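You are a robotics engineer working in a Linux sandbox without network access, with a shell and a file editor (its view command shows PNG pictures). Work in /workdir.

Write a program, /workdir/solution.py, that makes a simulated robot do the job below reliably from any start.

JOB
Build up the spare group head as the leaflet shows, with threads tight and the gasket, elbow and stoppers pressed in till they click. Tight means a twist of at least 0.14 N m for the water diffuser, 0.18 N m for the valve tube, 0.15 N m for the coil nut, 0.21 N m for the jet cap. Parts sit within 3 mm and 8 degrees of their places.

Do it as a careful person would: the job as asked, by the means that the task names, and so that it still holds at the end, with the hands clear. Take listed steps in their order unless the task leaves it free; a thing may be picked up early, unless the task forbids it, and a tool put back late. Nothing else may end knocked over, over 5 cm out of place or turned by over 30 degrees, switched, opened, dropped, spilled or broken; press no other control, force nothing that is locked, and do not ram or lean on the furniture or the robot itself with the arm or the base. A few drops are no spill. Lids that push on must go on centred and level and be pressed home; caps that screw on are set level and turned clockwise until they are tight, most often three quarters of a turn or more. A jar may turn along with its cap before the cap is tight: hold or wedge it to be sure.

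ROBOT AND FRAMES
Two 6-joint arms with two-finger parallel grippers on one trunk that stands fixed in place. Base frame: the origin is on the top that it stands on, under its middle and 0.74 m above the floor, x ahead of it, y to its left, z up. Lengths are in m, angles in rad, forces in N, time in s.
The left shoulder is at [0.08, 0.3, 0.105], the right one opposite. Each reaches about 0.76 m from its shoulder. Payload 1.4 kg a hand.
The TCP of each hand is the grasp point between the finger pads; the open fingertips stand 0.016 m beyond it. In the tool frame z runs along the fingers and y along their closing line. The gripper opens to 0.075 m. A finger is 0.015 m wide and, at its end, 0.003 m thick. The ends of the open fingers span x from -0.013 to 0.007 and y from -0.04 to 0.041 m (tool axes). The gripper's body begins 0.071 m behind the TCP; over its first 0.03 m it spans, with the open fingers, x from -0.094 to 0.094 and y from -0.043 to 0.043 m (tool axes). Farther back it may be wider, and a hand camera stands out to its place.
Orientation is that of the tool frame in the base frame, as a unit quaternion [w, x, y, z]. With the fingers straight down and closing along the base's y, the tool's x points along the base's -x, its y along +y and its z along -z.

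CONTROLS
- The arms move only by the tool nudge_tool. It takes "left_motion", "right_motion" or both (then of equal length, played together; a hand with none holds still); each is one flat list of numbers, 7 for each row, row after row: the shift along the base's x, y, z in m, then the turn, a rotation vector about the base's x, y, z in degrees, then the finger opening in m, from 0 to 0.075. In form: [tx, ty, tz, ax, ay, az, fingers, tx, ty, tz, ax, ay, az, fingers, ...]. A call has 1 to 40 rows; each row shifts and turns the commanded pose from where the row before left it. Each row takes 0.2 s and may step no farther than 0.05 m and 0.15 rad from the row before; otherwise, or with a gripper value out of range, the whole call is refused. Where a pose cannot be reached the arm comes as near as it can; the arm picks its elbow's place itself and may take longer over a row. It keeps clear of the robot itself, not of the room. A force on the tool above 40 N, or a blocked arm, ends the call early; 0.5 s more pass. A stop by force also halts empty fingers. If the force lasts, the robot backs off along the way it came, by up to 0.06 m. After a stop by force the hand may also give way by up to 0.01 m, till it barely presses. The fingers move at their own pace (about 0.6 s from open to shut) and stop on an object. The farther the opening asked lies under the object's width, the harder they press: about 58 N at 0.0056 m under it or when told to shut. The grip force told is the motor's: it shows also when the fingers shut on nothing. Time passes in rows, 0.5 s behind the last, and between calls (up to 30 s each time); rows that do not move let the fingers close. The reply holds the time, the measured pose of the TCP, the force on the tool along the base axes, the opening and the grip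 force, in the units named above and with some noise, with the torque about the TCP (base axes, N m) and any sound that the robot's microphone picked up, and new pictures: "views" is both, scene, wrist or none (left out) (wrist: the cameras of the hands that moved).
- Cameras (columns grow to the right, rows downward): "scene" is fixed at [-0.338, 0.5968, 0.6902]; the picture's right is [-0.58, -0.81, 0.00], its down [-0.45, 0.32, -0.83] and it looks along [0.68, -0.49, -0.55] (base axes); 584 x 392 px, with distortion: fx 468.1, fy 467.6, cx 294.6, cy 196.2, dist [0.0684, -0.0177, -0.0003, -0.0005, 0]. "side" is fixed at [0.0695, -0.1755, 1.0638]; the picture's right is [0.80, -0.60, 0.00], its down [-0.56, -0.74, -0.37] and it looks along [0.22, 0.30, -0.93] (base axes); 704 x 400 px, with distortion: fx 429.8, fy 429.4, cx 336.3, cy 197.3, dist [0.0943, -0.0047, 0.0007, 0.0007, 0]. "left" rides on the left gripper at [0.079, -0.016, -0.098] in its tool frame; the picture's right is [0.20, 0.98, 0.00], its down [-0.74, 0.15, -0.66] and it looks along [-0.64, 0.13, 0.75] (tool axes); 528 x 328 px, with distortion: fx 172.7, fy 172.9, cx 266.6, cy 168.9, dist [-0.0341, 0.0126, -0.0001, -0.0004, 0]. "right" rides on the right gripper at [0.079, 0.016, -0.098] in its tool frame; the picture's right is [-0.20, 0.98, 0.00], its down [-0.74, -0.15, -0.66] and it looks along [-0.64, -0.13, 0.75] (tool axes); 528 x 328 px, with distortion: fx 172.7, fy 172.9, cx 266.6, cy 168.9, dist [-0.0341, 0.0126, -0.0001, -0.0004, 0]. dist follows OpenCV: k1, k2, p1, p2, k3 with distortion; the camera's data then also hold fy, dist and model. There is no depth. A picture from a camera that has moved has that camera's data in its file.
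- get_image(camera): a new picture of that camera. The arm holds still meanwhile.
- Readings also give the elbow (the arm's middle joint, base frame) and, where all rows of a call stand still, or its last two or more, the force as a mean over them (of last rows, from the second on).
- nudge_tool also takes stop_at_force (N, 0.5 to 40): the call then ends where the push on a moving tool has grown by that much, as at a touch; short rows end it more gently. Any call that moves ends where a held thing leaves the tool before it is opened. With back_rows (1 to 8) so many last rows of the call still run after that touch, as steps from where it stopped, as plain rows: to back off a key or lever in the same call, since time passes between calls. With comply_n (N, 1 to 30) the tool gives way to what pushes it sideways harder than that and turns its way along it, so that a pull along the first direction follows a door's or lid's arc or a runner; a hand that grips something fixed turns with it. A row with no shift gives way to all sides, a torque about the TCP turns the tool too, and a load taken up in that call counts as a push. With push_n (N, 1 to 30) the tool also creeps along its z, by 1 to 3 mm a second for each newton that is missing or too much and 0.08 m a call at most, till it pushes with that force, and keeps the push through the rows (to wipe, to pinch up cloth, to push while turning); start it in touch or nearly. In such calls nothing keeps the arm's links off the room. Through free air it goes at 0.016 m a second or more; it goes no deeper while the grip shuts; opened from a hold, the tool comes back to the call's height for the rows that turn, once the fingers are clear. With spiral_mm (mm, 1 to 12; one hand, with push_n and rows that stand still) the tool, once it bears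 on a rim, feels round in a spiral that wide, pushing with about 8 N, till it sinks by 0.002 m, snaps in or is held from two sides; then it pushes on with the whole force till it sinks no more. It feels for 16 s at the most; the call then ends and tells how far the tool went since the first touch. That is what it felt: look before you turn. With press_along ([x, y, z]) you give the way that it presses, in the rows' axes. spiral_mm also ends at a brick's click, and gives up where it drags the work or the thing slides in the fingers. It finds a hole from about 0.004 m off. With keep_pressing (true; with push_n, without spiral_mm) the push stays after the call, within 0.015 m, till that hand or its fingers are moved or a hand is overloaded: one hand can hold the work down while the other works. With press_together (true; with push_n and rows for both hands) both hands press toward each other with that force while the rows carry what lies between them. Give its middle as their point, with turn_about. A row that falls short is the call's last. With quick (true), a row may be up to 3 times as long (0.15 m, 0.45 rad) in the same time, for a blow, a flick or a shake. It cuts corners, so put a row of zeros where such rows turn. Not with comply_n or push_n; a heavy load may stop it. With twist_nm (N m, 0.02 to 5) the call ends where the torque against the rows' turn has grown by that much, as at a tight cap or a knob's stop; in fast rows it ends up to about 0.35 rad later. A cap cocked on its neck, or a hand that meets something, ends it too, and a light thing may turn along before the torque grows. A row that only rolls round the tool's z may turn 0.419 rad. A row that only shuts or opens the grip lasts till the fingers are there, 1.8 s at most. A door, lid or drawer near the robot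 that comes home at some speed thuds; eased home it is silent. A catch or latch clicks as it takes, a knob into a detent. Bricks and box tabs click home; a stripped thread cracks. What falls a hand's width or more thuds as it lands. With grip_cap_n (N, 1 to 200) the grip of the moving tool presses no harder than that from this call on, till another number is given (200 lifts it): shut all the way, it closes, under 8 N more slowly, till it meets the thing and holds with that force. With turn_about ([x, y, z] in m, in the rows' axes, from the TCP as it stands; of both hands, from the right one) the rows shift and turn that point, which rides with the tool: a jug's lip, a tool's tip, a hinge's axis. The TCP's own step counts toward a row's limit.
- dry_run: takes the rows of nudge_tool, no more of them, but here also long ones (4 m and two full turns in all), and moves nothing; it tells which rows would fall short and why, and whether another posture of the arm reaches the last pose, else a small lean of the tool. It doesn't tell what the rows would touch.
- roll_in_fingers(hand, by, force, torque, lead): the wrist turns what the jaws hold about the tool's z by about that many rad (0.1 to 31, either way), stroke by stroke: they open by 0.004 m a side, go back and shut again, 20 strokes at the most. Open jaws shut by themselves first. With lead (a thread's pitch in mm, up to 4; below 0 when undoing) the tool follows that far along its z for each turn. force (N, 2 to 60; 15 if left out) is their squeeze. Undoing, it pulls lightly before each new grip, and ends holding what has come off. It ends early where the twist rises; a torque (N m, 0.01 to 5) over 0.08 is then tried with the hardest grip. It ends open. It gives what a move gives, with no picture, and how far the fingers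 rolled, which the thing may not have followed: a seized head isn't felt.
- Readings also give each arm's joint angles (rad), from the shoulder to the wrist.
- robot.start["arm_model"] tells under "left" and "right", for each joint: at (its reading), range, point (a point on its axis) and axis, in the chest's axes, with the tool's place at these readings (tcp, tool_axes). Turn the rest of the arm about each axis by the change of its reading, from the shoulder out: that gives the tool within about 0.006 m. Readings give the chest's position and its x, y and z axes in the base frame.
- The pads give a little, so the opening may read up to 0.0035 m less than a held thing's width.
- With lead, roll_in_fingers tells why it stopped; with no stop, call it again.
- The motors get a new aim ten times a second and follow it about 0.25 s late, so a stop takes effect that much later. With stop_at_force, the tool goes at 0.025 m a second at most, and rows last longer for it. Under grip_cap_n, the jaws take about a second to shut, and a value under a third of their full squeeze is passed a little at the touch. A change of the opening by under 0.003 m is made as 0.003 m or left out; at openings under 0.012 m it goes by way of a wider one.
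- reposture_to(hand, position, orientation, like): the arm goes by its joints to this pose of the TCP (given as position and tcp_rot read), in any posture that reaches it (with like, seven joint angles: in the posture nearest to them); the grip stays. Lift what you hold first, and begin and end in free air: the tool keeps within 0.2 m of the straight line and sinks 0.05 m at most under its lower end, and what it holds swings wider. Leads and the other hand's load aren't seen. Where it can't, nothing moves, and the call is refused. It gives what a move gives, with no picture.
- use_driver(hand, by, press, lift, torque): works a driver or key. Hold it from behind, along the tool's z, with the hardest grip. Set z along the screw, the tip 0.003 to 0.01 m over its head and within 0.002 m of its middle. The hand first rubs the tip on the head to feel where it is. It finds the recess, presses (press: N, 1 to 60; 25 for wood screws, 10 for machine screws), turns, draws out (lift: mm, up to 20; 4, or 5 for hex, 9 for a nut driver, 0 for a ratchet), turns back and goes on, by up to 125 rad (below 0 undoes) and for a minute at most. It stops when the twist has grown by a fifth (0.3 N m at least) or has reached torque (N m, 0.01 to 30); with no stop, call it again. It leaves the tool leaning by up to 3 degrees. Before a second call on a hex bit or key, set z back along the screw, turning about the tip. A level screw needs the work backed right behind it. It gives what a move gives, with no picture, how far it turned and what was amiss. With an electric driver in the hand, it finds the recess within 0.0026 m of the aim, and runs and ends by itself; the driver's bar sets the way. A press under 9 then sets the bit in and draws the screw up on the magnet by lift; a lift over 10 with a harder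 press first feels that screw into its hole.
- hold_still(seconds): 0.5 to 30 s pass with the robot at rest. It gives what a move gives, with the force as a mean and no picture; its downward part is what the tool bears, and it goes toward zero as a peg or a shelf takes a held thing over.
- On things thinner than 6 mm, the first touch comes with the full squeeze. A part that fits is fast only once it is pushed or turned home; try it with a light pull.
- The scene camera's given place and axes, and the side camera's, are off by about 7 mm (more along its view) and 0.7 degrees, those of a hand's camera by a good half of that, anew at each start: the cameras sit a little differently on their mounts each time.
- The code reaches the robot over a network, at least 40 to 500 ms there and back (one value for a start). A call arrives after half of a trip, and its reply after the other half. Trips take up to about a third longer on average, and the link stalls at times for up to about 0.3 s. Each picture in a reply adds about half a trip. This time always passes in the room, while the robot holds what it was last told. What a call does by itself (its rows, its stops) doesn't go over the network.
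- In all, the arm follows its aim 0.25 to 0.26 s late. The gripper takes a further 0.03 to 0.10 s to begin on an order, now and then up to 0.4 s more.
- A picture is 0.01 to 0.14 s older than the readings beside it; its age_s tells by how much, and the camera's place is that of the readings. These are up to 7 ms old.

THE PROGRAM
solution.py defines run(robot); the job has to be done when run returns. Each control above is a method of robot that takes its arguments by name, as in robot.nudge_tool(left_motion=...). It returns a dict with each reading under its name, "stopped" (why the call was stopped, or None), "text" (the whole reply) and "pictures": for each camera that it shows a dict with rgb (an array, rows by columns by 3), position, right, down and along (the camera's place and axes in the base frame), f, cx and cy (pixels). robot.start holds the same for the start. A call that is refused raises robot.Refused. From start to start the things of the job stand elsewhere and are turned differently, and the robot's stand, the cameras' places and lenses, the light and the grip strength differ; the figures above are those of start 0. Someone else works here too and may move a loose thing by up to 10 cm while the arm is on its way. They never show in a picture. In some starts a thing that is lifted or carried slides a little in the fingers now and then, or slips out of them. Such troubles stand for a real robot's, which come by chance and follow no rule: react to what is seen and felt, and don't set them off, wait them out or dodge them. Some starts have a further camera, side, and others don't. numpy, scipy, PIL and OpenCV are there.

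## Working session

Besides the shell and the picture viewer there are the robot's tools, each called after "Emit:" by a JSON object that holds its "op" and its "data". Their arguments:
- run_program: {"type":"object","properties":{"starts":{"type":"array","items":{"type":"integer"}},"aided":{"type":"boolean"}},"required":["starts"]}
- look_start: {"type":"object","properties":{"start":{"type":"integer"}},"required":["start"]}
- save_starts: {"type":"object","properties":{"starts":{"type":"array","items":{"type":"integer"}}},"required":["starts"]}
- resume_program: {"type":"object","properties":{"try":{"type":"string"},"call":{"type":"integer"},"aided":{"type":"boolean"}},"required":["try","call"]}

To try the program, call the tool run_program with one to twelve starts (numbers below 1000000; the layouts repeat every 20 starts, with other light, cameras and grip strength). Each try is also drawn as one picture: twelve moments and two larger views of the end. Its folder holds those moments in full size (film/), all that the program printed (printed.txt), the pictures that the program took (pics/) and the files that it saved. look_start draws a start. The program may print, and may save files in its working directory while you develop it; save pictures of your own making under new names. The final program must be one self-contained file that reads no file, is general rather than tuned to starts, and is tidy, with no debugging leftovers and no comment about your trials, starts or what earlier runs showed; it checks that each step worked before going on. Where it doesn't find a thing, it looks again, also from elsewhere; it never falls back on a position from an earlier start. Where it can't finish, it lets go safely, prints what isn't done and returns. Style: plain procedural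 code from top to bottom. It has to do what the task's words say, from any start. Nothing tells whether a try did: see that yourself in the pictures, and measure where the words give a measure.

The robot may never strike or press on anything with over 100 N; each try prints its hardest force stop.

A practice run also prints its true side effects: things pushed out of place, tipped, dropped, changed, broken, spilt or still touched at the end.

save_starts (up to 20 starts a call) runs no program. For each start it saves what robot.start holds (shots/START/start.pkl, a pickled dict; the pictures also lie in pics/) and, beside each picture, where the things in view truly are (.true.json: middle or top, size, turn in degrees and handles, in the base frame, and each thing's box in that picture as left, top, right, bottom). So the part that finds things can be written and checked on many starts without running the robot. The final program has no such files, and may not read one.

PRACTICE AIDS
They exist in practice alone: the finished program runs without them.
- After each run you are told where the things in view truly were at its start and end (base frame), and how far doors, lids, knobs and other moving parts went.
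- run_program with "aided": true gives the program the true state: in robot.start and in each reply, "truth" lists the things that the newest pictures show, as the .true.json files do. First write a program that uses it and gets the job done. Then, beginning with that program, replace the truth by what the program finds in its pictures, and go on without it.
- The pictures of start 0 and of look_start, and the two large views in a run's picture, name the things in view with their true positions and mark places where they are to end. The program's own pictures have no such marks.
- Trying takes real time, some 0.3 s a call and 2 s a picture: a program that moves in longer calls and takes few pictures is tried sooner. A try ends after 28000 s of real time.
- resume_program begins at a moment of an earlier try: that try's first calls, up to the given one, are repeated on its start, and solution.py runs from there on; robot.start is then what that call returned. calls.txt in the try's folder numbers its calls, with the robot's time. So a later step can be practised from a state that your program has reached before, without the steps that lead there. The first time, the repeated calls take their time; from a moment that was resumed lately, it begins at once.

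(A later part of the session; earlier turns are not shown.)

```bash
cd /workdir; sed -n 300,560p dev/src/g_handling.py; cat dev/src/h_job.py
```

```text
        cost = place_strain(hand, part, poses @ hold, 30) + norm(poses[:, :3, 3] - where(hand)[:3, 3], axis=1) / 50
        if np.isfinite(cost).any():
            put_down(hand, poses[cost.argmin()])
            part.pose = None
            return
    raise Trouble("there is no place to put the %s down" % part.name)


# ---------------------------------------------------------------- fitting

WIGGLES = [5.5, 7.5, 9, 10.5, 12, 13.5, 15]


def line_up(hand, seat):
    """Brings the held part over its seat, which is given in the head's frame. Returns the tool's goal on the seat."""
    part, rise = hand.held, approach_of(hand.held.how)
    goal = body_pose("head") @ seat @ inv(part.grip)
    travel(hand, in_reach(hand, raised(goal, rise + 14)))
    for height in (rise + 14, rise + 1):
        note_sag(hand)
        view = look(hand, in_reach(hand, raised(goal, height)), pace=8)
        see_load(hand, view)
        view.blockers = [(SHAPES[part.name], view.tool @ part.grip)] + loose()
        goal = sight_head(view) @ seat @ inv(part.grip)
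    settle(hand, raised(goal, rise), 0.5)
    note("  over", job.robot.n, true_local(part.name))  #dev
    return goal


def push(hand, goal, most, lowest=-7):
    """Bears down until something clicks, the force is this great or the tool this low. Tells whether it clicked."""
    clicks = job.clicks
    for _ in range(25):
        sink(hand, goal, 5)
        note("  push", job.robot.n, (where(hand)[:3, 3] - goal[:3, 3]).round(1), force(hand), true_local(job.current.name))  #dev
        if job.clicks > clicks or force(hand)[2] > most or height_over(hand, goal) < lowest:
            break
    return job.clicks > clicks


def work_down(hand, goal):
    """Lowers the held part lightly, circling ever wider wherever it is held up. Returns the goal beneath it."""
    part, spot, heights = hand.held, goal, [np.inf]
    how, stage, most_lag = part.how, *((2.5, 4) if is_thin(part) else (4, 5))
    entry = approach_of(how) - 3
    ease_down(hand, raised(goal, entry + 3))
    while len(heights) <= len(WIGGLES):
        lower(hand, raised(spot, 0 if how.press else -3), stage, most_lag)
        height, beneath = height_over(hand, goal), at(*(where(hand) - goal)[:2, 3]) @ goal
        note("  held up", job.robot.n, (where(hand)[:3, 3] - goal[:3, 3]).round(1), "lag %.1f" % lag(hand)[2], true_local(part.name))  #dev
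        if not holds_part(hand, part):
            raise Trouble("the %s has slipped out" % part.name)
        jiggled = len(heights) > 2 and norm((beneath - goal)[:2, 3]) < max(5.5, girth_of(part.name) * is_thin(part))
        caught = how.snug and len(heights) > 1 and height < min(heights[1], entry + 0.5) - 1.2
        if caught or height < how.slack + part.deeper + how.jiggle * jiggled:
            return beneath
        spot = beneath if len(heights) > 1 and height < min(heights[-1] - 1, entry + 1) else spot
        heights = [height] if height < heights[0] - 3 else heights + [height]
        wiggle(hand, WIGGLES[min(len(heights), len(WIGGLES)) - 1])
    raise Trouble("the %s does not go on" % part.name)


def insert(hand, seat):
    """Brings the held part on its seat, pushes it home if it is a tight fit, and lets it go."""
    part, clicks = hand.held, job.clicks
    goal = work_down(hand, line_up(hand, seat))
    if part.how.snug:
        push(hand, goal, 24, 1)
    elif part.how.press == 0 and job.clicks == clicks and not push(hand, goal, 33) and height_over(hand, goal) > 2.5:
        raise Trouble("the %s does not go in" % part.name)
    if is_thin(part):
        see_tilt(hand, look(hand))
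    part.placed, part.clicked, part.turned = True, job.clicks > clicks, 0
    release(hand)


def on_seat(views, part):
    """How well the pictures show the part on its seat, and at which height above it they show it best."""
    shape, seat = SHAPES[part.name], body_pose("head") @ part.how.seat
    seat = seat @ at(yaw=yaw_of(inv(seat) @ part.pose))
    rises, shifts, merits = np.arange(-2, part.how.entry - part.how.seat[2, 3] + 3), grid([-1, 0, 1], [-1, 0, 1]), []
    for view in views:
        view.blockers = [(built(), body_pose("head"))]
    for rise in rises:
        total, count = scores(views, shape, raised(seat, rise), [at(*shift, rise) @ seat for shift in shifts])
        merits.append((total / (count + 10) - 0.03 * norm(shifts, axis=1)).max())
    note("  hue", hue(views, part.name, seat[None]))  #dev
    best, seated = np.argmax(merits), np.max(np.array(merits)[rises < part.how.drop + 4])
    [DEBUG(view, part, SimpleNamespace(pose=raised(seat, rises[best]), match=merits[best], count=0), "insp %d" % rises[best]) for view in views[-2:]]  #dev
    note("  inspect", np.round(merits[:14], 2), true_local(part.name))  #dev
    return SimpleNamespace(seated=seated, match=merits[best], pose=raised(seat, rises[best]),
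                           merit=seated + 0.35 * hue(views, part.name, seat[None])[0])


def inspect(part, views):
    """Checks that a part that was let go sits on its seat, with more pictures if these leave a doubt."""
    place = moved(body_pose("head") @ part.how.seat, [0, 0, height_of(part.name) / 2])
    for view in views:
        view.blockers = [(SHAPES[part.name], body_pose("head") @ part.how.seat)] + loose(part)
        view.camera = inv(sight_head(view) @ inv(body_pose("head"))) @ view.camera
    found = on_seat(views, part)
    if found.seated > 0.2 and found.merit > LIKELY and found.match < found.seated + 0.1:
        return
    more = look_around([place], (-60, 60))
    for view in more:
        view.camera = inv(sight_head(view) @ inv(body_pose("head"))) @ view.camera
    found = on_seat(views + more, part)
    if found.match > max(0.25, found.seated + 0.1):
        part.placed, part.pose = False, found.pose
        raise Trouble("the %s sits too high" % part.name)
    elsewhere = candidates(views + more, part, place, 130)[:1] if found.match < 0.2 else []
    note("  elsewhere", round(found.merit, 2), [(one.pose[:3, 3].round(), round(one.merit, 2)) for one in elsewhere])  #dev
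    if found.merit < 0.27 or any(one.merit > SURE for one in elsewhere):
        part.placed, part.pose = False, None
        part.last = next((one.pose[:3, 3] for one in elsewhere if one.merit > LIKELY), place)
        raise Trouble("the %s has fallen off" % part.name)


def sweep(hand, part, width):
    """How far the hand can turn a part on the head clockwise in one stroke, and the pose to begin in."""
    best, how = SimpleNamespace(worth=0, stroke=0), part.how
    map_room(hand, part)
    for lean in (0, 10, 20, 30):
        poses = np.array([at(*part.pose[:3, 3]) @ posture([0, 0, how.hold], -heading, lean) @ at(z=how.depth - TIP)
                          for heading in range(0, 360, 5)])
        roll = np.degrees(solve_arm(hand, poses)[:, 5])
        free = np.isfinite(strain(hand, at(z=3) @ poses, width, 0)) & (np.abs(roll) < 110)
        for first in np.flatnonzero(free):
            stroke = 5 * (np.roll(free, -first).argmin() - 1)
            if stroke - 2 * lean > best.worth:
                best = SimpleNamespace(worth=stroke - 2 * lean, stroke=stroke, start=poses[first])
        if best.stroke >= 60:
            break
    return best


def room_to_turn(hand, part, width):
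    plan = sweep(hand, part, width)
    if plan.stroke < 15:
        raise Trouble("there is no room to turn the %s" % part.name)
    return plan


def turning(hand, place, angles, lead=0):
    """The commands that turn the tool clockwise about an upright axis, sinking by the lead for each degree."""
    read_true = read_pose(hand) @ inv(where(hand))
    pivot = moved(read_true, place) - offset(hand)[:3]
    return [at(*pivot - [0, 0, lead * angle]) @ frame(rotation(-np.radians(angle) * read_true[:3, 2]), 0) @ at(*-pivot) @ hand.aim
            for angle in angles]


def tighten(hand, place, aim):
    """Turns on in small steps as long as the part resists, up to this torque. Returns the most that it withstood."""
    felt = [0]
    for count in range(14):
        felt.append(play(hand, turning(hand, place, [2]), rest=1)[hand.name + "_wrist_torque"][2])
        if sum(felt[-3:]) / 3 > aim or count > 4 and max(felt[-2:]) < 0.17:
            break
    note("  tighten", np.round(felt, 2), true_local(job.current.name), true_local("solenoid coil") + true_local("valve tube") if job.current.name == "coil nut" else "")  #dev
    return np.convolve(felt, np.ones(3) / 3).max()


def stroke(hand, part, angle):
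    """Grips the part and turns it by this angle, slowly near the thread's end. Tells whether it has come tight."""
    how, heading = part.how, yaw_of(where(hand))
    play(hand, [], 0, rest=5, grip_cap_n=200)
    if not holds_part(hand, part):
        part.misses += 1
        raise Trouble("the fingers missed the %s" % part.name)
    fast = np.clip(how.thread - 130 - part.turned, 0, angle) // 20 * 20
    poses = turning(hand, part.pose[:3, 3], [*np.arange(20, fast + 1, 20), *np.arange(fast + 4, angle + 1, 4)],
                    how.drop / how.thread)
    reply = play(hand, [raised(pose, -1.5 * (part.turned < 300)) for pose in poses], twist_nm=0.17)
    note("  stroke", job.robot.n, hand.name, round(part.turned), angle, (where(hand)[:3, 3] - part.pose[:3, 3]).round(1), round(opening(hand), 1), job.reply[hand.name + "_wrist_torque"], true_local(part.name), true_local("solenoid coil") if part.name == "coil nut" else "")  #dev
    tight = reply["stopped"] and tighten(hand, part.pose[:3, 3], how.torque + how.spare) > how.torque + min(how.spare, 0.13)
    part.turned += max(20, (heading - yaw_of(where(hand)) + 60) % 360 - 60)
    if reply["stopped"]:
        relax(hand)
    play(hand, [], how.width + 12, rest=2)
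    return tight


def hover(part, rise, width):
    """Brings the open hand that has most room to turn over a part on the head. Returns it, and the seat as it sees it."""
    seat = body_pose("head") @ part.how.seat
    part.pose = raised(seat, rise)
    hand = max(job.hands, key=lambda hand: sweep(hand, part, width).worth - norm(where(hand)[:3, 3] - seat[:3, 3]) / 10)
    above = max(25, part.how.entry - part.how.seat[2, 3] - rise + 8)
    goal = in_reach(hand, raised(room_to_turn(hand, part, width).start, above))
    view = new_view(hand, travel(hand, goal, width, rest=2, views="wrist"))
    view.blockers = [(SHAPES[part.name], part.pose)] + loose(part)
    seat = sight_head(view) @ part.how.seat
    part.pose = raised(seat, rise)
    settle(hand, in_reach(hand, raised(room_to_turn(hand, part, width).start, 12)), 1, 2)
    return hand, seat


def centre(part):
    """Shuts the fingers on a ring and its seat, which is just as wide, from two sides, so that it drops over the boss."""
    width = part.how.width + 16
    hand, seat = hover(part, 0, width)
    plan, pivot = room_to_turn(hand, part, width), at(*seat[:3, 3])
    for angle in (0, 90) if plan.stroke >= 90 else (0, plan.stroke) * 2:
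        goal = pivot @ at(yaw=-angle) @ inv(pivot) @ plan.start
        swivel(hand, raised(goal, 1))
        settle(hand, goal, 1, 3)
        play(hand, [], 0, rest=6, grip_cap_n=25)
        note("  centre", job.robot.n, angle, round(opening(hand), 1), true_local(part.name))  #dev
        play(hand, [], width, rest=3)
    note("  centred", true_local(part.name))  #dev
    return hand


def screw(part):
    """Turns a part that sits on its thread clockwise, stroke by stroke, until it is tight. Returns the hand."""
    how, width, lead = part.how, part.how.width + 12, part.how.drop / part.how.thread
    last, stalls = max(how.thread, part.turned) + 600, 0
    hand, seat = hover(part, max(0, how.drop - lead * part.turned), width)
    while part.turned < last:
        part.pose = raised(seat, max(0, how.drop - lead * part.turned))
        plan = room_to_turn(hand, part, width)
        swivel(hand, raised(plan.start, 1))
        settle(hand, plan.start, 1, 3)
        stalls = stalls + 1 if stroke(hand, part, plan.stroke) else 0
        if stalls > (0 if part.turned > how.thread - 100 else 2):
            note("  tight after", round(part.turned))  #dev
            return hand
    raise Trouble("the %s did not come tight" % part.name)


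def press(part):
    """Pushes a part that lies on its seat home with the fingertips, from up to three sides. Returns the hand."""
    how, choices, tried = part.how, [], []
    top = how.seat @ at(z=height_of(part.name))
    for hand, lean in itertools.product(job.hands, (0, 10, 20, 30)):
        map_room(hand, part)
        poses = np.array([top @ posture([0, 0, 0], heading, lean) @ at(z=-TIP) for heading in range(0, 360, 10)])
        cost = strain(hand, at(z=12) @ body_pose("head") @ poses, how.press, 20) + 2 * parked(hand) + lean / 3
        choices += [(one, hand, pose) for one, pose in zip(cost, poses) if one < np.inf]
    for _, hand, pose in sorted(choices, key=lambda choice: choice[0]):
        if all(abs(wrap(yaw_of(pose) - heading, 180)) > 50 for heading in tried):
            tried.append(yaw_of(pose))
            view = new_view(hand, travel(hand, raised(body_pose("head") @ pose, 30), max(how.press, 40), rest=2, views="wrist"))
            view.blockers = [(SHAPES[part.name], part.pose)] + loose(part)
            goal = sight_head(view) @ pose
            play(hand, [], how.press, rest=3)
            settle(hand, raised(goal, 14))
            part.clicked = push(hand, goal, 22 if how.snug else 33)
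            home = part.clicked or how.snug and height_over(hand, goal) < 2.5
            withdraw(hand, 15)
            if home:
                return hand
    raise Trouble("the %s did not go home" % part.name)


# ---------------------------------------------------------------- the job

def fetch(part):
    """Finds the part and takes it with a hand that can fit it, by way of the table if need be."""
    for _ in range(6):
        if part.pose is None:
            look_for(part)
        part.last = middle_of(part)
        plan = None if upturned(part) else plan_carry(part, seats(part), approach_of(part.how) + 8)
        direct = plan is not None and plan.cost < 45
        if not direct:
            plan = plan_relay(part)
        note(" plan", job.robot.n, plan.hand.name, "cost %.1f lean %.0f" % (plan.cost, 180 - tilt_of(plan.hold)), "direct" if direct else plan.target[:3, 3])  #dev
        if pick_up(plan.hand, part, plan.hold):
            if direct:
                return plan.hand, inv(body_pose("head")) @ plan.target
            put_down(plan.hand, plan.target)
    raise Trouble("the %s could not be fetched" % part.name)


def add_to_head(part):
    """Makes a fitted part a piece of the head's shape."""
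    how = part.how
    for solid in SHAPES[part.name]:
        points = moved(how.seat, rim_points(solid))
        low, high = points.min(0), points.max(0)
        if how.keyed:
            job.added.append(box(low[0], high[0], low[1], high[1], low[2], high[2], "", solid.hole))
        else:
            edges = solid.edges.replace("b", "") if solid.corners is None else ""
            job.added.append(disc(solid.radius, low[2], high[2], edges, solid.hole, *how.seat[:2, 3]))
    job.parts = [other for other in job.parts if other is not part]


def back_off(hand, part):
    """Stops pushing, opens the fingers unless they hold the part, and lifts the hand."""
    for _ in range(3):
        try:
            move(hand, where(hand), pace=6, rest=4)
            if hand.held is not None and opening(hand) < part.how.width - 5:
                part.last, hand.held = where(hand)[:3, 3], None
            if hand.held is None:
                play(hand, [], min(75, max(opening(hand), part.how.width) + 8), rest=3)
            return withdraw(hand, np.clip(200 - where(hand)[2, 3], 0, 25))
        except (Trouble, job.robot.Refused):
            continue


def back_off_both(part):
    for hand in job.hands:
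        if not parked(hand) or hand.held is not None:
            back_off(hand, part)


def recover(part):
    """Gets the hands clear after a step that went wrong, and notes whether the part has been lost."""
    back_off_both(part)
    if part.misses > 1:
        part.misses, part.placed, part.pose = 0, False, None
    if job.head_lost:
        job.head_lost = False
        find_again("head")


def fit_part(part):
    """One step of the leaflet. After a mishap it goes on from wherever the part then is."""
    how, hand, seat, refused = part.how, None, None, 0
    for attempt in range(8):
        try:
            if attempt:
                recover(part)
            if hand is not None and hand.held is not None and (seat is None or refused > 1 or part.askew):
                set_aside(hand)
            if part.placed and attempt and not part.clicked:
                inspect(part, [])
            if not part.placed:
                if hand is None or hand.held is None:
                    hand, seat, refused = None, None, 0
                    hand, seat = fetch(part)
                refused += 1
                insert(hand, seat)
            if how.collar:
                hand = centre(part)
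            if how.press is not None and not part.clicked:
                hand = press(part)
            if how.torque:
                screw(part)
            elif not part.clicked:
                inspect(part, [new_view(hand, withdraw(hand, 30, rest=2, views="wrist"))])
            return add_to_head(part)
        except (Trouble, job.robot.Refused) as trouble:
            note("TROUBLE", job.robot.n, trouble, true_local(part.name))  #dev
            hand = next((one for one in job.hands if one.held is not None), hand)
            reason = trouble
    back_off_both(part)
    raise Trouble(reason)


def start_job(robot):
    job.robot, job.reply, job.clicks, job.added, job.head_lost = robot, dict(robot.start), 0, [], False
    start_calibration()
    job.hands = [new_hand("left", 0), new_hand("right", 1)]
    job.parts = [SimpleNamespace(name=how.name, how=how, pose=None, last=MIDDLE, seen_closely=False, handled=False,
                                 deeper=0, askew=False, placed=False, turned=0, misses=0, clicked=False, votes=None)
                 for how in LEAFLET]


def finish():
    """Puts down what a hand still holds and takes both hands away from the work."""
    for hand in job.hands:
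        if hand.held is not None:
            set_aside(hand)
    for hand in job.hands:
        park(hand)


def run(robot):
    start_job(robot)
    try:
        survey()
        for part in list(job.parts):
            STEP(part)  #dev
            fit_part(part)
            DONE(part)  #dev
        print("The group head is built up.")
    except (Trouble, robot.Refused) as trouble:
        print("Stopped because %s. Not fitted: %s." % (trouble, ", ".join(part.name for part in job.parts)))
    try:
        finish()
    except (Trouble, robot.Refused) as trouble:
        print("The hands could not be put away: %s." % trouble)
```

```bash
cd /workdir; cat dev/src/f_survey.py; cat dev/ed.py; cat dev/tr.sh dev/s.sh
```

```text
# ---------------------------------------------------------------- finding the head and the trays

# Where the left hand looks from: x, y, z, heading, lean, opening. The right hand does the mirror image.
LOOKOUTS = [(300, 300, 140, 0, 0, 75), (270, 460, 150, 0, 0, 75), (250, 480, 150, 70, 0, 75), (245, 330, 140, 20, 0, 30),
            (300, 360, 130, -85, 0, 75), (290, 170, 130, -100, 0, 75), (270, 140, 140, 0, 0, 75),
            (230, 100, 110, -40, 25, 30), (200, 100, 130, 20, 0, 75), (290, 260, 160, 40, 15, 75)]


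def chroma(colours):
    """Green against red and blue against green, whatever the brightness."""
    return np.diff(np.log(colours + 8), axis=-1)


def map_points(z, every=2):
    rows, columns = np.mgrid[:CELLS[0]:every, :CELLS[1]:every]
    return np.dstack([CORNER[0] + CELL * columns, CORNER[1] + CELL * rows, z + 0 * rows])


def glimpse(view, points, farthest=520):
    """The picture's colours at these points, and how much each counts."""
    ahead = moved(inv(view.camera), points)
    spots = pixels(view, ahead)
    distance = norm(ahead, axis=-1)
    weight = nearest(view.free, spots) * (ahead[..., 2] > 0.4 * distance) * (distance < farthest) * (250 / distance) ** 3
    return sample(view.image, spots), weight


def learn_tint(hand, views):
    """Notes the table's colour, which is the greenest around, as this hand's camera shows it."""
    points = grid(np.arange(120, 380, 8), np.arange(-500, 500, 8), [0])
    tints = np.vstack([chroma(colours[weight > 0]) for colours, weight in (glimpse(view, points) for view in views)])
    green = tints[:, 0] - tints[:, 1]
    hand.tint = np.median(tints[green > np.percentile(green, 70)], axis=0)
    for _ in range(3):
        hand.tint = np.median(tints[norm(tints - hand.tint, axis=1) < 0.06], axis=0)


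def table_and_blue(view, points):
    """Whether the points look like the table, whether like the trays and the head's plate, and their weights."""
    colours, weight = glimpse(view, points)
    tint = chroma(colours) - view.hand.tint
    return norm(tint, axis=-1) < 0.075, (tint[..., 1] > 0.11) & (tint[..., 0] > -0.17), weight


def colour_maps(views):
    total = np.zeros((3, *map_points(0).shape[:2]), "f4")
    for view in views:
        table, blue, weight = table_and_blue(view, map_points(4))
        total += weight * np.array([table, blue, 1 + 0 * weight])
    return total[:2] / (total[2] + 0.05), total[2] / (total[2] + 0.05)


def best_rectangle(inside, around, halves, allowed):
    """The pose of the rectangle that is best filled by one map and framed by the other."""
    offsets = 2 * CELL * np.dstack(np.mgrid[-42:43, -42:43][::-1])
    best = -np.inf, None
    for yaw in range(-90, 90, 4):
        beyond = (np.abs(offsets @ at(yaw=yaw)[:2, :2]) - halves).max(2)
        kernels = [mask / mask.sum() for mask in (beyond < 0, (beyond > 0) & (beyond < 20))]
        merit = allowed * (cv2.filter2D(inside, -1, kernels[0]) + cv2.filter2D(around, -1, kernels[1]) / 2)
        cell = np.unravel_index(merit.argmax(), merit.shape)
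        best = max(best, (merit[cell], at(*map_points(0)[cell], yaw)), key=lambda choice: choice[0])
    return best[1]


def body_shape(body):
    return built() if body == "head" else TRAY


def in_sight(view, body):
    """How much of the body the picture shows, weighted by how near it is."""
    corners = body_shape(body)[0].corners
    points = grid(*np.linspace(corners.min(0), corners.max(0), 9).T, [10])
    return np.minimum(glimpse(view, moved(body_pose(body), points))[1], 1).mean()


def adjust(views, bodies, method, reaches):
    """Fits the calibration and the bodies' places to all the pictures at once."""
    belief, before = inv(job.doubt), job.state
    for reach in reaches:
        square, pull = belief.copy(), belief @ (before - job.state)
        for view in views:
            place_view(view)
            for body in bodies:
                if in_sight(view, body) > 0.05:
                    slopes, noise = body_doubt(view, body)
                    more = method(view, body_shape(body), body_pose(body), reach)
                    share = slopes.T @ inv(more[0] @ noise + np.eye(6) * max(1, reach / 2) ** 2 * 4)
                    square, pull = square + share @ more[0] @ slopes, pull + share @ more[1]
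        job.state = job.state + np.linalg.solve(square, pull)
    job.doubt = inv(square)
    for view in views:
        place_view(view)


def likeness(views, body, pose, method):
    """How well a body that is put at this pose can be laid on the three pictures that show it best."""
    total = 0
    put_body(body, pose, 10, 4)
    for view in sorted(views, key=lambda view: -in_sight(view, body))[:3]:
        slopes, noise = body_doubt(view, body)
        total += fit([view], body_shape(body), pose, slopes @ job.doubt @ slopes.T + noise, (25, 20, 12, 8, 5, 3), method=method).total
    return total


def find_bodies(views, bodies, radius):
    """Finds these bodies afresh, this far from where they were: roughly by colour, then exactly by their edges."""
    (table, blue), known = colour_maps(views)
    points, filled = map_points(0), known - table + blue / 2
    near = (points[..., 0] > 150) & (points[..., 0] < 420)
    for body, side in (("left tray", 1), ("right tray", -1), ("head", 0)):
        if body in bodies:
            allowed = near & (side * points[..., 1] > 60 if side else np.abs(points[..., 1]) < 300)
            allowed &= norm(points - body_pose(body)[:3, 3], axis=2) < radius
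            rough = best_rectangle(blue if side else filled, table, body_shape(body)[0].corners.max(0), allowed)
            ways = [rough, rough @ at(yaw=90)][:1 + abs(side)]
            put_body(body, max(ways, key=lambda pose: likeness(views, body, pose, by_colour)), 15, 6)
        filled[(np.abs(moved(inv(body_pose(body)), points)[..., :2]) < TRAY[0].corners.max(0)).all(2)] = 0
    adjust(views, bodies, by_colour, (30, 25, 20, 15, 10, 7, 5, 4, 3))
    if "head" in bodies:
        near = [view for view in views if in_sight(view, "head") > 0.15]
        ways = [sum(fit([view], built(), body_pose("head") @ at(yaw=yaw), spread(2, 2, 2, 0.5, 0.5, 0.5)).total
                    for view in near) for yaw in (0, 180)]
        job.state[BODIES["head"]][2] += np.pi * np.argmax(ways)
        adjust(near, ["head"], by_edges, (3, 2, 2))
    for view in views:
        place_view(view)


def within(body, points, grow=0):
    half = body_shape(body)[0].corners.max(0)
    return (np.abs(moved(inv(body_pose(body)), points)[..., :2]) < half + grow).all(-1)


def map_ground(views):
    """Maps the furniture: whatever else covers the table, and the bench that begins behind its far edge."""
    points, votes = map_points(0, 1), 0
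    for view in views:
        table, _, weight = table_and_blue(view, points)
        votes += table * np.minimum(weight, 0.5)
    table = cv2.morphologyEx((votes > 0.3).astype("u1"), cv2.MORPH_OPEN, round_kernel(10))
    _, labels, sizes, _ = cv2.connectedComponentsWithStats(table)
    table = labels == 1 + sizes[1:, cv2.CC_STAT_AREA].argmax()
    x, y = points[..., 0], points[..., 1]
    ends = [np.median((x * table).max(1)[np.abs(y[:, 0] - middle) < 150]) for middle in (-200, 200)]
    beyond = x - np.mean(ends) - y * (ends[1] - ends[0]) / 400
    covered = ~table & (beyond < 0) & (x > 130) & ~np.any([within(body, points, 8) for body in BODIES], axis=0)
    covered = cv2.dilate(cv2.morphologyEx(covered.astype("u1"), cv2.MORPH_OPEN, round_kernel(50)), round_kernel(10))
    inside = CELL * cv2.distanceTransform(covered, cv2.DIST_L2, 3)
    job.ground = np.maximum(covered * np.clip(38 + inside / 2, 48, 105), 400 * (beyond > 22)).astype("f4")
    job.bare = (job.ground == 0) & (beyond < 0) & (x > 110)


def steady(view):
    """Shifts the picture's camera a little, so that the bodies in it lie exactly where they are known to be."""
    belief, tool, shift = inv(2 * JITTER), view.tool, np.zeros(6)
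    bodies = [body for body in BODIES if in_sight(view, body) > 0.05]
    for reach in (5, 3, 2):
        square, pull = belief.copy(), -belief @ shift
        for body in bodies:
            across = -carry_twist(inv(body_pose(body)) @ view.tool)
            more = by_colour(view, body_shape(body), body_pose(body), reach)
            square, pull = square + across.T @ more[0] @ across / 2, pull + across.T @ more[1] / 2
        shift += np.linalg.solve(square, pull)
        view.tool = tool @ twist(shift)
        view.camera = view.tool @ view.mount


def best_views(views, place, most=5):
    points = place + grid([-12, 12], [-12, 12], [12])
    weights = [(glimpse(view, points)[1] * visible(view, points)).mean() for view in views]
    return [views[index] for index in np.argsort(weights)[::-1][:most] if weights[index] > 0.2]
def sub(p,*pairs):
    p='/workdir/dev/src/'+p;s=open(p).read()
    for a,b in zip(pairs[::2],pairs[1::2]):
        assert s.count(a)==1,(p,a,s.count(a));s=s.replace(a,b)
    open(p,'w').write(s)
def func(p,name,text):
    """Replaces a top-level function."""
    import re
    p='/workdir/dev/src/'+p;s=open(p).read();m=re.search(r'^def %s\(.*?(?=\n\n\n|\n*\Z)'%name,s,re.S|re.M);assert m,name
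    open(p,'w').write(s[:m.start()]+text.strip('\n')+s[m.end():])
#!/bin/bash
# troubles and oddities of a batch: dev/tr.sh 052
for d in /workdir/runs/$1_*; do echo "== $(basename $d) $(tail -1 $d/notes.txt | cut -c1-60)"; grep -E "^(STEP|TROUBLE|FAILED|  head moved|  found again| plan.*\[)|leant|passed its|out of reach" $d/notes.txt | awk '/^STEP/{s=$2" "$3;next}{print s": "$0}' | cut -c1-${W:-170}; done
#!/bin/bash
# short notes of runs: dev/s.sh 033 [starts]
r=$1; shift; cd /workdir/runs
for d in $(if [ $# = 0 ]; then ls -d ${r}_*; else for k in "$@"; do echo ${r}_start$k; done; fi); do echo "== $d"; grep -E "^(STEP|TROUBLE|FAILED|DONE|  tight after| plan|[A-Za-z.]*(Error|Trouble|Refused))|heard|left the tool" $d/notes.txt | cut -c1-${W:-150}; done
```

```bash
cd /workdir; cat dev/src/f_tracing.py
```

```text
# ---------------------------------------------------------------- finding the parts

MIDDLE = np.array([280, 0, 0])
LIKELY, SURE = 0.36, 0.55


def height_of(name):
    return max(solid.high for solid in SHAPES[name] if solid.frame is None)


def girth_of(name):
    return max(solid.radius for solid in SHAPES[name])


def period_of(name):
    """After how many degrees a part looks the same again; nought if it is round."""
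    return next(360 if how.keyed else how.turn for how in LEAFLET if how.name == name)


def support(points):
    """The height of what a part would stand on."""
    return np.select([within("head", points), within("left tray", points) | within("right tray", points)],
                     [HEAD[0].high, FLOOR], 0)


def hue(views, name, poses):
    """How well the colours fit the part's own in each pose, from nought to one."""
    solid, own = SHAPES[name][0], np.array(TINTS.get(name, PLAIN))
    radius = (solid.hole + solid.radius) / 2 if solid.hole else solid.radius * (0.75 if name == "valve tube" else 0.4)
    spots = circle(solid.middle, radius, solid.high - 1, 99)[::2, :3]
    points = spots @ np.swapaxes(poses[:, :3, :3], 1, 2) + poses[:, None, :3, 3]
    total, count = np.zeros(len(poses)), 1
    for view in views:
        colours, weight = glimpse(view, points)
        weight = weight * visible(view, points)
        miss = norm(chroma(colours) - view.hand.tint - own, axis=-1) / (0.05 + 0.3 * norm(own - PLAIN))
        total, count = total + ((weight > 0) * np.exp(-miss ** 2 / 2)).sum(1), count + (weight > 0).sum(1)
    return total / count


def resting(name, tilt):
    """The pose of a part that is tipped by this angle and rests on a level top, with its middle over the origin."""
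    pose = twist([0, 0, 0, 0, np.radians(tilt), 0]) @ at(z=-height_of(name) / 2)
    return raised(pose, -min(moved(pose, rim_points(solid))[:, 2].min() for solid in SHAPES[name]))


def on_its_side(name):
    return resting(name, 98 if name == "valve tube" else 90)


def ways_to_rest(name, tumbled):
    """The poses in which a part may rest on a level top at the origin."""
    ways = [at(yaw=yaw) for yaw in {0: [0], 60: [0, 30], 360: [0, 22, 45, 67]}[period_of(name)]]
    if tumbled:
        return ([at(yaw=yaw) @ on_its_side(name) for yaw in range(0, 360, 15)]
                + [way @ resting(name, 180) for way in ways if name in TOP_HEAVY])
    return ways + [at(z=PEG_TOP - FLOOR)] * (height_of(name) < 4)


def polish(views, name, pose, sigma=2):
    """Lays a part that rests at a known height on the pictures."""
    shape, period, standing = SHAPES[name], period_of(name), abs(pose[2, 2]) > 0.7
    place, turned = at(*pose[:3, 3]), at(*-pose[:3, 3]) @ pose
    yaws = wrap(np.arange(0, period or 1, 7.5), period or 1) if standing else span(10, 5)
    for _ in range(2):
        tries = [place @ at(*shift) @ turned for shift in grid(span(1.5 * sigma, 1), span(1.5 * sigma, 1))]
        total, count = scores(views, shape, place @ turned, tries, 3)
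        place = at(*tries[np.argmax(total / np.sqrt(count + 10))][:3, 3])
        if len(yaws) == 1:
            break
        tries = [at(yaw=yaw) @ turned for yaw in yaws]
        turned = max(tries, key=lambda turn: np.subtract(*scores(views, shape, place @ turn, [place @ turn], 3) * np.c_[1, 0.1].T))
        yaws = span(5, 5)
    level = carry_twist(inv(turned))
    doubt = level @ spread(sigma, sigma, 0.5, 0.3, 0.3, 5 if period or not standing else 0.01) @ level.T
    found = fit(views, shape, place @ turned, doubt, (2, 1.5, 1.5))
    found.merit = found.match + 0.35 * hue(views, name, found.pose[None])[0] - 0.15 / max(1, len(views)) ** 2
    return found


def dark_end_first(views, name, pose):
    """The pose of a lying pin or sleeve, turned end for end if need be so that its darker end is its foot."""
    height, darkness = height_of(name), 0
    for view, (z, way) in itertools.product(views, ((0, -1), (height, 1))):
        points = moved(pose, grid(*[span(0.4, 0.2) * girth_of(name)] * 2, [z]))
        (colours, weight), sight = glimpse(view, points), view.camera[:3, 3] - points[0]
        seen, facing = (weight > 0) & visible(view, points), way * pose[:3, 2] @ sight / norm(sight)
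        if seen.mean() > 0.5 and facing > 0.3:
            shade = np.percentile(colours[seen].mean(1), 30) / np.median(view.image[view.free])
            darkness += way * (min(shade, 1) - 0.7) * facing
            note("    end", z, round(shade, 2), round(facing, 2))  #dev
    return pose if darkness >= 0 else pose @ at(z=height) @ twist([0, 0, 0, np.pi, 0, 0])


def either_way_up(views, name, pose):
    """Lays a part on the pictures; one that can stand on its head is tried both ways up."""
    poses = [pose]
    if name in TOP_HEAVY and abs(pose[2, 2]) > 0.7:
        poses.append(pose @ resting(name, 180))
    return max((polish(views, name, one) for one in poses), key=lambda found: found.total / np.sqrt(found.count + 10))


def vacant(part, places):
    """Whether the other parts leave room for this one at these places."""
    free = np.ones(len(places), bool)
    for other in job.parts:
        if other is not part and other.pose is not None:
            apart = norm(places[:, :2] - middle_of(other)[:2], axis=1)
            free &= apart > girth_of(other.name) * 0.8 + girth_of(part.name) * 0.7
    return free


def free_places(part, middle, radius):
    """The places near the middle where the part may stand."""
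    places = grid(span(radius, 3), span(radius, 3), [0]) + [*middle[:2], 0]
    places = places[nearest(job.bare, cells(places))]
    places[:, 2] = support(places)
    barred = within("head", places, -8)
    if part.handled:
        barred = hidden(built()[1:], np.array([0, 0, 1e5]), moved(inv(body_pose("head")), places), 3)
    return places[vacant(part, places) & ~barred]


def middle_of(part):
    return moved(part.pose, [0, 0, height_of(part.name) / 2])


def sightings(views, part, places, tumbled=False, most=5):
    """The likeliest poses of the part among these places, the best first."""
    shape, rough = SHAPES[part.name], []
    tiles, labels = np.unique(places[:, :2] // 75, axis=0, return_inverse=True)
    for label in range(len(tiles)):
        own = places[labels.ravel() == label]
        near = best_views(views, own.mean(0), 4)
        for way in ways_to_rest(part.name, tumbled) if near else []:
            poses = np.tile(way, (len(own), 1, 1))
            poses[:, :3, 3] += own
            colour = hue(near, part.name, poses)
            poses, colour = poses[colour > 0.12], colour[colour > 0.12]
            if len(poses):
                total, count = scores(near, shape, at(*own.mean(0)) @ way, poses, max(3, girth_of(part.name) / 3))
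                merit = total / (count + 10) + 0.2 * colour
                rough += [(merit[index], poses[index]) for index in np.argsort(-merit)[:12]]
    found = []
    for _, pose in sorted(rough, key=lambda choice: -choice[0]):
        if len(found) < most and all(norm(pose[:3, 3] - other.pose[:3, 3]) > 7 for other in found):
            found.append(either_way_up(best_views(views, pose[:3, 3]), part.name, pose))
    return sorted(found, key=lambda one: -one.merit)


def candidates(views, part, middle, radius):
    """The likeliest poses of the part near the middle, upright or tumbled, the best first."""
    places = free_places(part, middle, radius)
    found = sightings(views, part, places)
    if height_of(part.name) > girth_of(part.name) * 1.3 and (part.handled or not found or found[0].merit < SURE):
        found += sightings(views, part, places, tumbled=True)
    for one in found:
        if lies(one) and len(SHAPES[part.name]) == 1:
            one.pose = dark_end_first(views, part.name, one.pose)
    return sorted(found, key=lambda one: -one.merit)


def find_parts(views, parts):
    """Shares out the sightings among these parts so that they agree best all told."""
    offers = [(found, row) for row, part in enumerate(parts) for found in candidates(views, part, MIDDLE, 700)]
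    offers = sorted((offer for offer in offers if offer[0].merit > LIKELY), key=lambda offer: -offer[0].merit)
    places = np.array([moved(found.pose, [0, 0, height_of(parts[row].name) / 2])[:2] for found, row in offers])
    merits, chosen = np.zeros((len(parts), len(offers))), {}
    for place, (found, row) in zip(places[::-1], offers[::-1]):
        site = np.argmax(norm(places - place, axis=1) < 16)
        merits[row, site], chosen[row, site] = found.merit, found
    for row, site in sorted(zip(*linear_sum_assignment(-merits)), key=lambda pair: -merits[pair]):
        if merits[row, site] and vacant(parts[row], chosen[row, site].pose[None, :3, 3])[0]:
            parts[row].pose = chosen[row, site].pose
            FOUND(parts[row], chosen[row, site])  #dev


def prepare(views):
    """Makes the pictures ready for finding parts in them."""
    for view in views:
        steady(view)
        view.blockers = [(built(), body_pose("head"))] + rims()
    return views


def survey():
    """Looks the table over with both hands, calibrates them, and finds the head, the trays and the parts."""
    views = [new_view(hand, job.reply) for hand in job.hands]
    for hand in job.hands:
        own = []
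        for x, y, z, heading, lean, width in LOOKOUTS:
            own.append(look(hand, posture([x, hand.side * y, z], hand.side * heading, lean), width=width, pace=45))
        move(hand, parking(hand), pace=45)
        calibrate_mount(hand, own[:5])
        for view in own:
            aim_view(view)
        learn_tint(hand, own)
        views += own
    for view in views:
        aim_view(view)
    find_bodies(views, BODIES, 1000)
    map_ground(views)
    prepare(views)
    for names in BY_SIZE:
        find_parts(views, [part for part in job.parts if part.name in names])


def look_around(places, turns=(-70, 0, 70)):
    """Pictures of these places from several sides, each by the nearest empty hand."""
    views = []
    for place, turn in itertools.product(places, turns):
        hand = min(job.hands, key=lambda hand: (hand.held is not None, norm(place[:2] - hand.base)))
        radial = bearing(place[:2] - hand.base)
        choices = grid(np.arange(170, 520, 25), span(30, 7.5), place[2] + np.array([80, 100, 125, 155]), [-15, 0, 15, 30])
        poses = np.array([posture(polar(hand, out, radial + swing, z, 0)[:3, 3], radial + turn, lean)
                          for out, swing, z, lean in choices])
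        ahead = (inv(poses @ hand.camera) @ [*place, 1])[:, :3]
        cost = norm(ahead, axis=1) + 250 * norm(ahead / norm(ahead, axis=1)[:, None] - [0, -0.3, 0.954], axis=1)
        map_room(hand, least=50)
        cost[~(reach_margin(hand, poses) > 3) | (clearance(hand, poses, 75, 2) < 5)] = np.inf
        if np.isfinite(cost.min()) and way_to(hand, poses[cost.argmin()], 75):
            views.append(new_view(hand, travel(hand, poses[cost.argmin()], 75, rest=2, views="wrist")))
    return views


def find_again(body):
    """Finds a body that has been moved, and takes along the parts that were on it."""
    before = body_pose(body)
    riders = [part for part in job.parts if part.pose is not None and within(body, middle_of(part))]
    find_bodies(look_around(before[:3, 3] + grid([0], [-70, 70], [30])), [body], 140)
    if body != "head":
        put_body(body, body_pose(body) @ at(yaw=180 * (before[:2, 0] @ body_pose(body)[:2, 0] < 0)), 1.5, 0.7)
    for part in riders:
        part.pose = body_pose(body) @ inv(before) @ part.pose
    note("  found again", body, (body_pose(body) - before)[:2, 3].round(), round(yaw_of(inv(before) @ body_pose(body))))  #dev


def search_views(places):
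    """Looks round these places, and goes after any body that is not where it was."""
    views = look_around([np.array([*place[:2], 15]) for place in places])
    for body in BODIES:
        showing = [view for view in views if in_sight(view, body) > 0.25]
        if showing and all(observe(view, body) is None for view in showing):
            find_again(body)
    return prepare(views)


def look_for(part):
    """Searches for a part ever more widely from where it was last, and looks closely at whatever resembles it."""
    part.pose, last, best = None, part.last, SimpleNamespace(merit=LIKELY, pose=None)
    ring = last + np.array([[0, 130, 0], [0, -130, 0], [-100, 0, 0]])
    everywhere = grid([250], [-480, -330, -170, 0, 170, 330, 480], [0])
    for places, radius in (([last], 125), (ring, 250), (everywhere, 1000)):
        for found in candidates(search_views(places), part, last, radius)[:3]:
            place = found.pose[:3, 3]
            if len(places) == 1 and norm((place - last)[:2]) < 5:
                found.merit += 0.12
            elif found.merit > 0.3 and (len(places) > 1 or norm((place - last)[:2]) > 45):
                found = max(candidates(search_views([place]), part, place, 25), key=lambda one: one.merit, default=best)
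            note("  candidate", found.pose if found.pose is None else found.pose[:3, 3].round(), "%.2f" % found.merit, true_local(part.name))  #dev
            best = max(best, found, key=lambda one: one.merit)
            if best.merit > SURE:
                break
        if best.merit > SURE:
            break
    if best.pose is None:
        raise Trouble("the %s is nowhere to be seen" % part.name)
    part.pose, part.seen_closely = best.pose, True
    FOUND(part, best)  #dev


def sight_head(view):
    """Returns the head's pose as this picture shows it. If it matches poorly, it is sought farther off."""
    found = locate(view, "head")
    if found.match < 0.38:
        believed = job.state.copy(), job.doubt.copy()
        put_body("head", seek([view], built(), body_pose("head"), span(18, 2), span(18, 2), span(9, 1.5), spacing=6), 3, 1.5)
        farther = locate(view, "head")
        if farther.match > max(0.2, found.match + 0.06):
            found = farther
            note("  head moved", (job.state - believed[0])[BODIES["head"]] * [1, 1, 57.3])  #dev
        else:
            job.state, job.doubt = believed
    shift = observe(view, "head", found)
    if shift is None:
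        job.head_lost = True
        raise Trouble("the head is not where it was")
    return shift @ body_pose("head")
```

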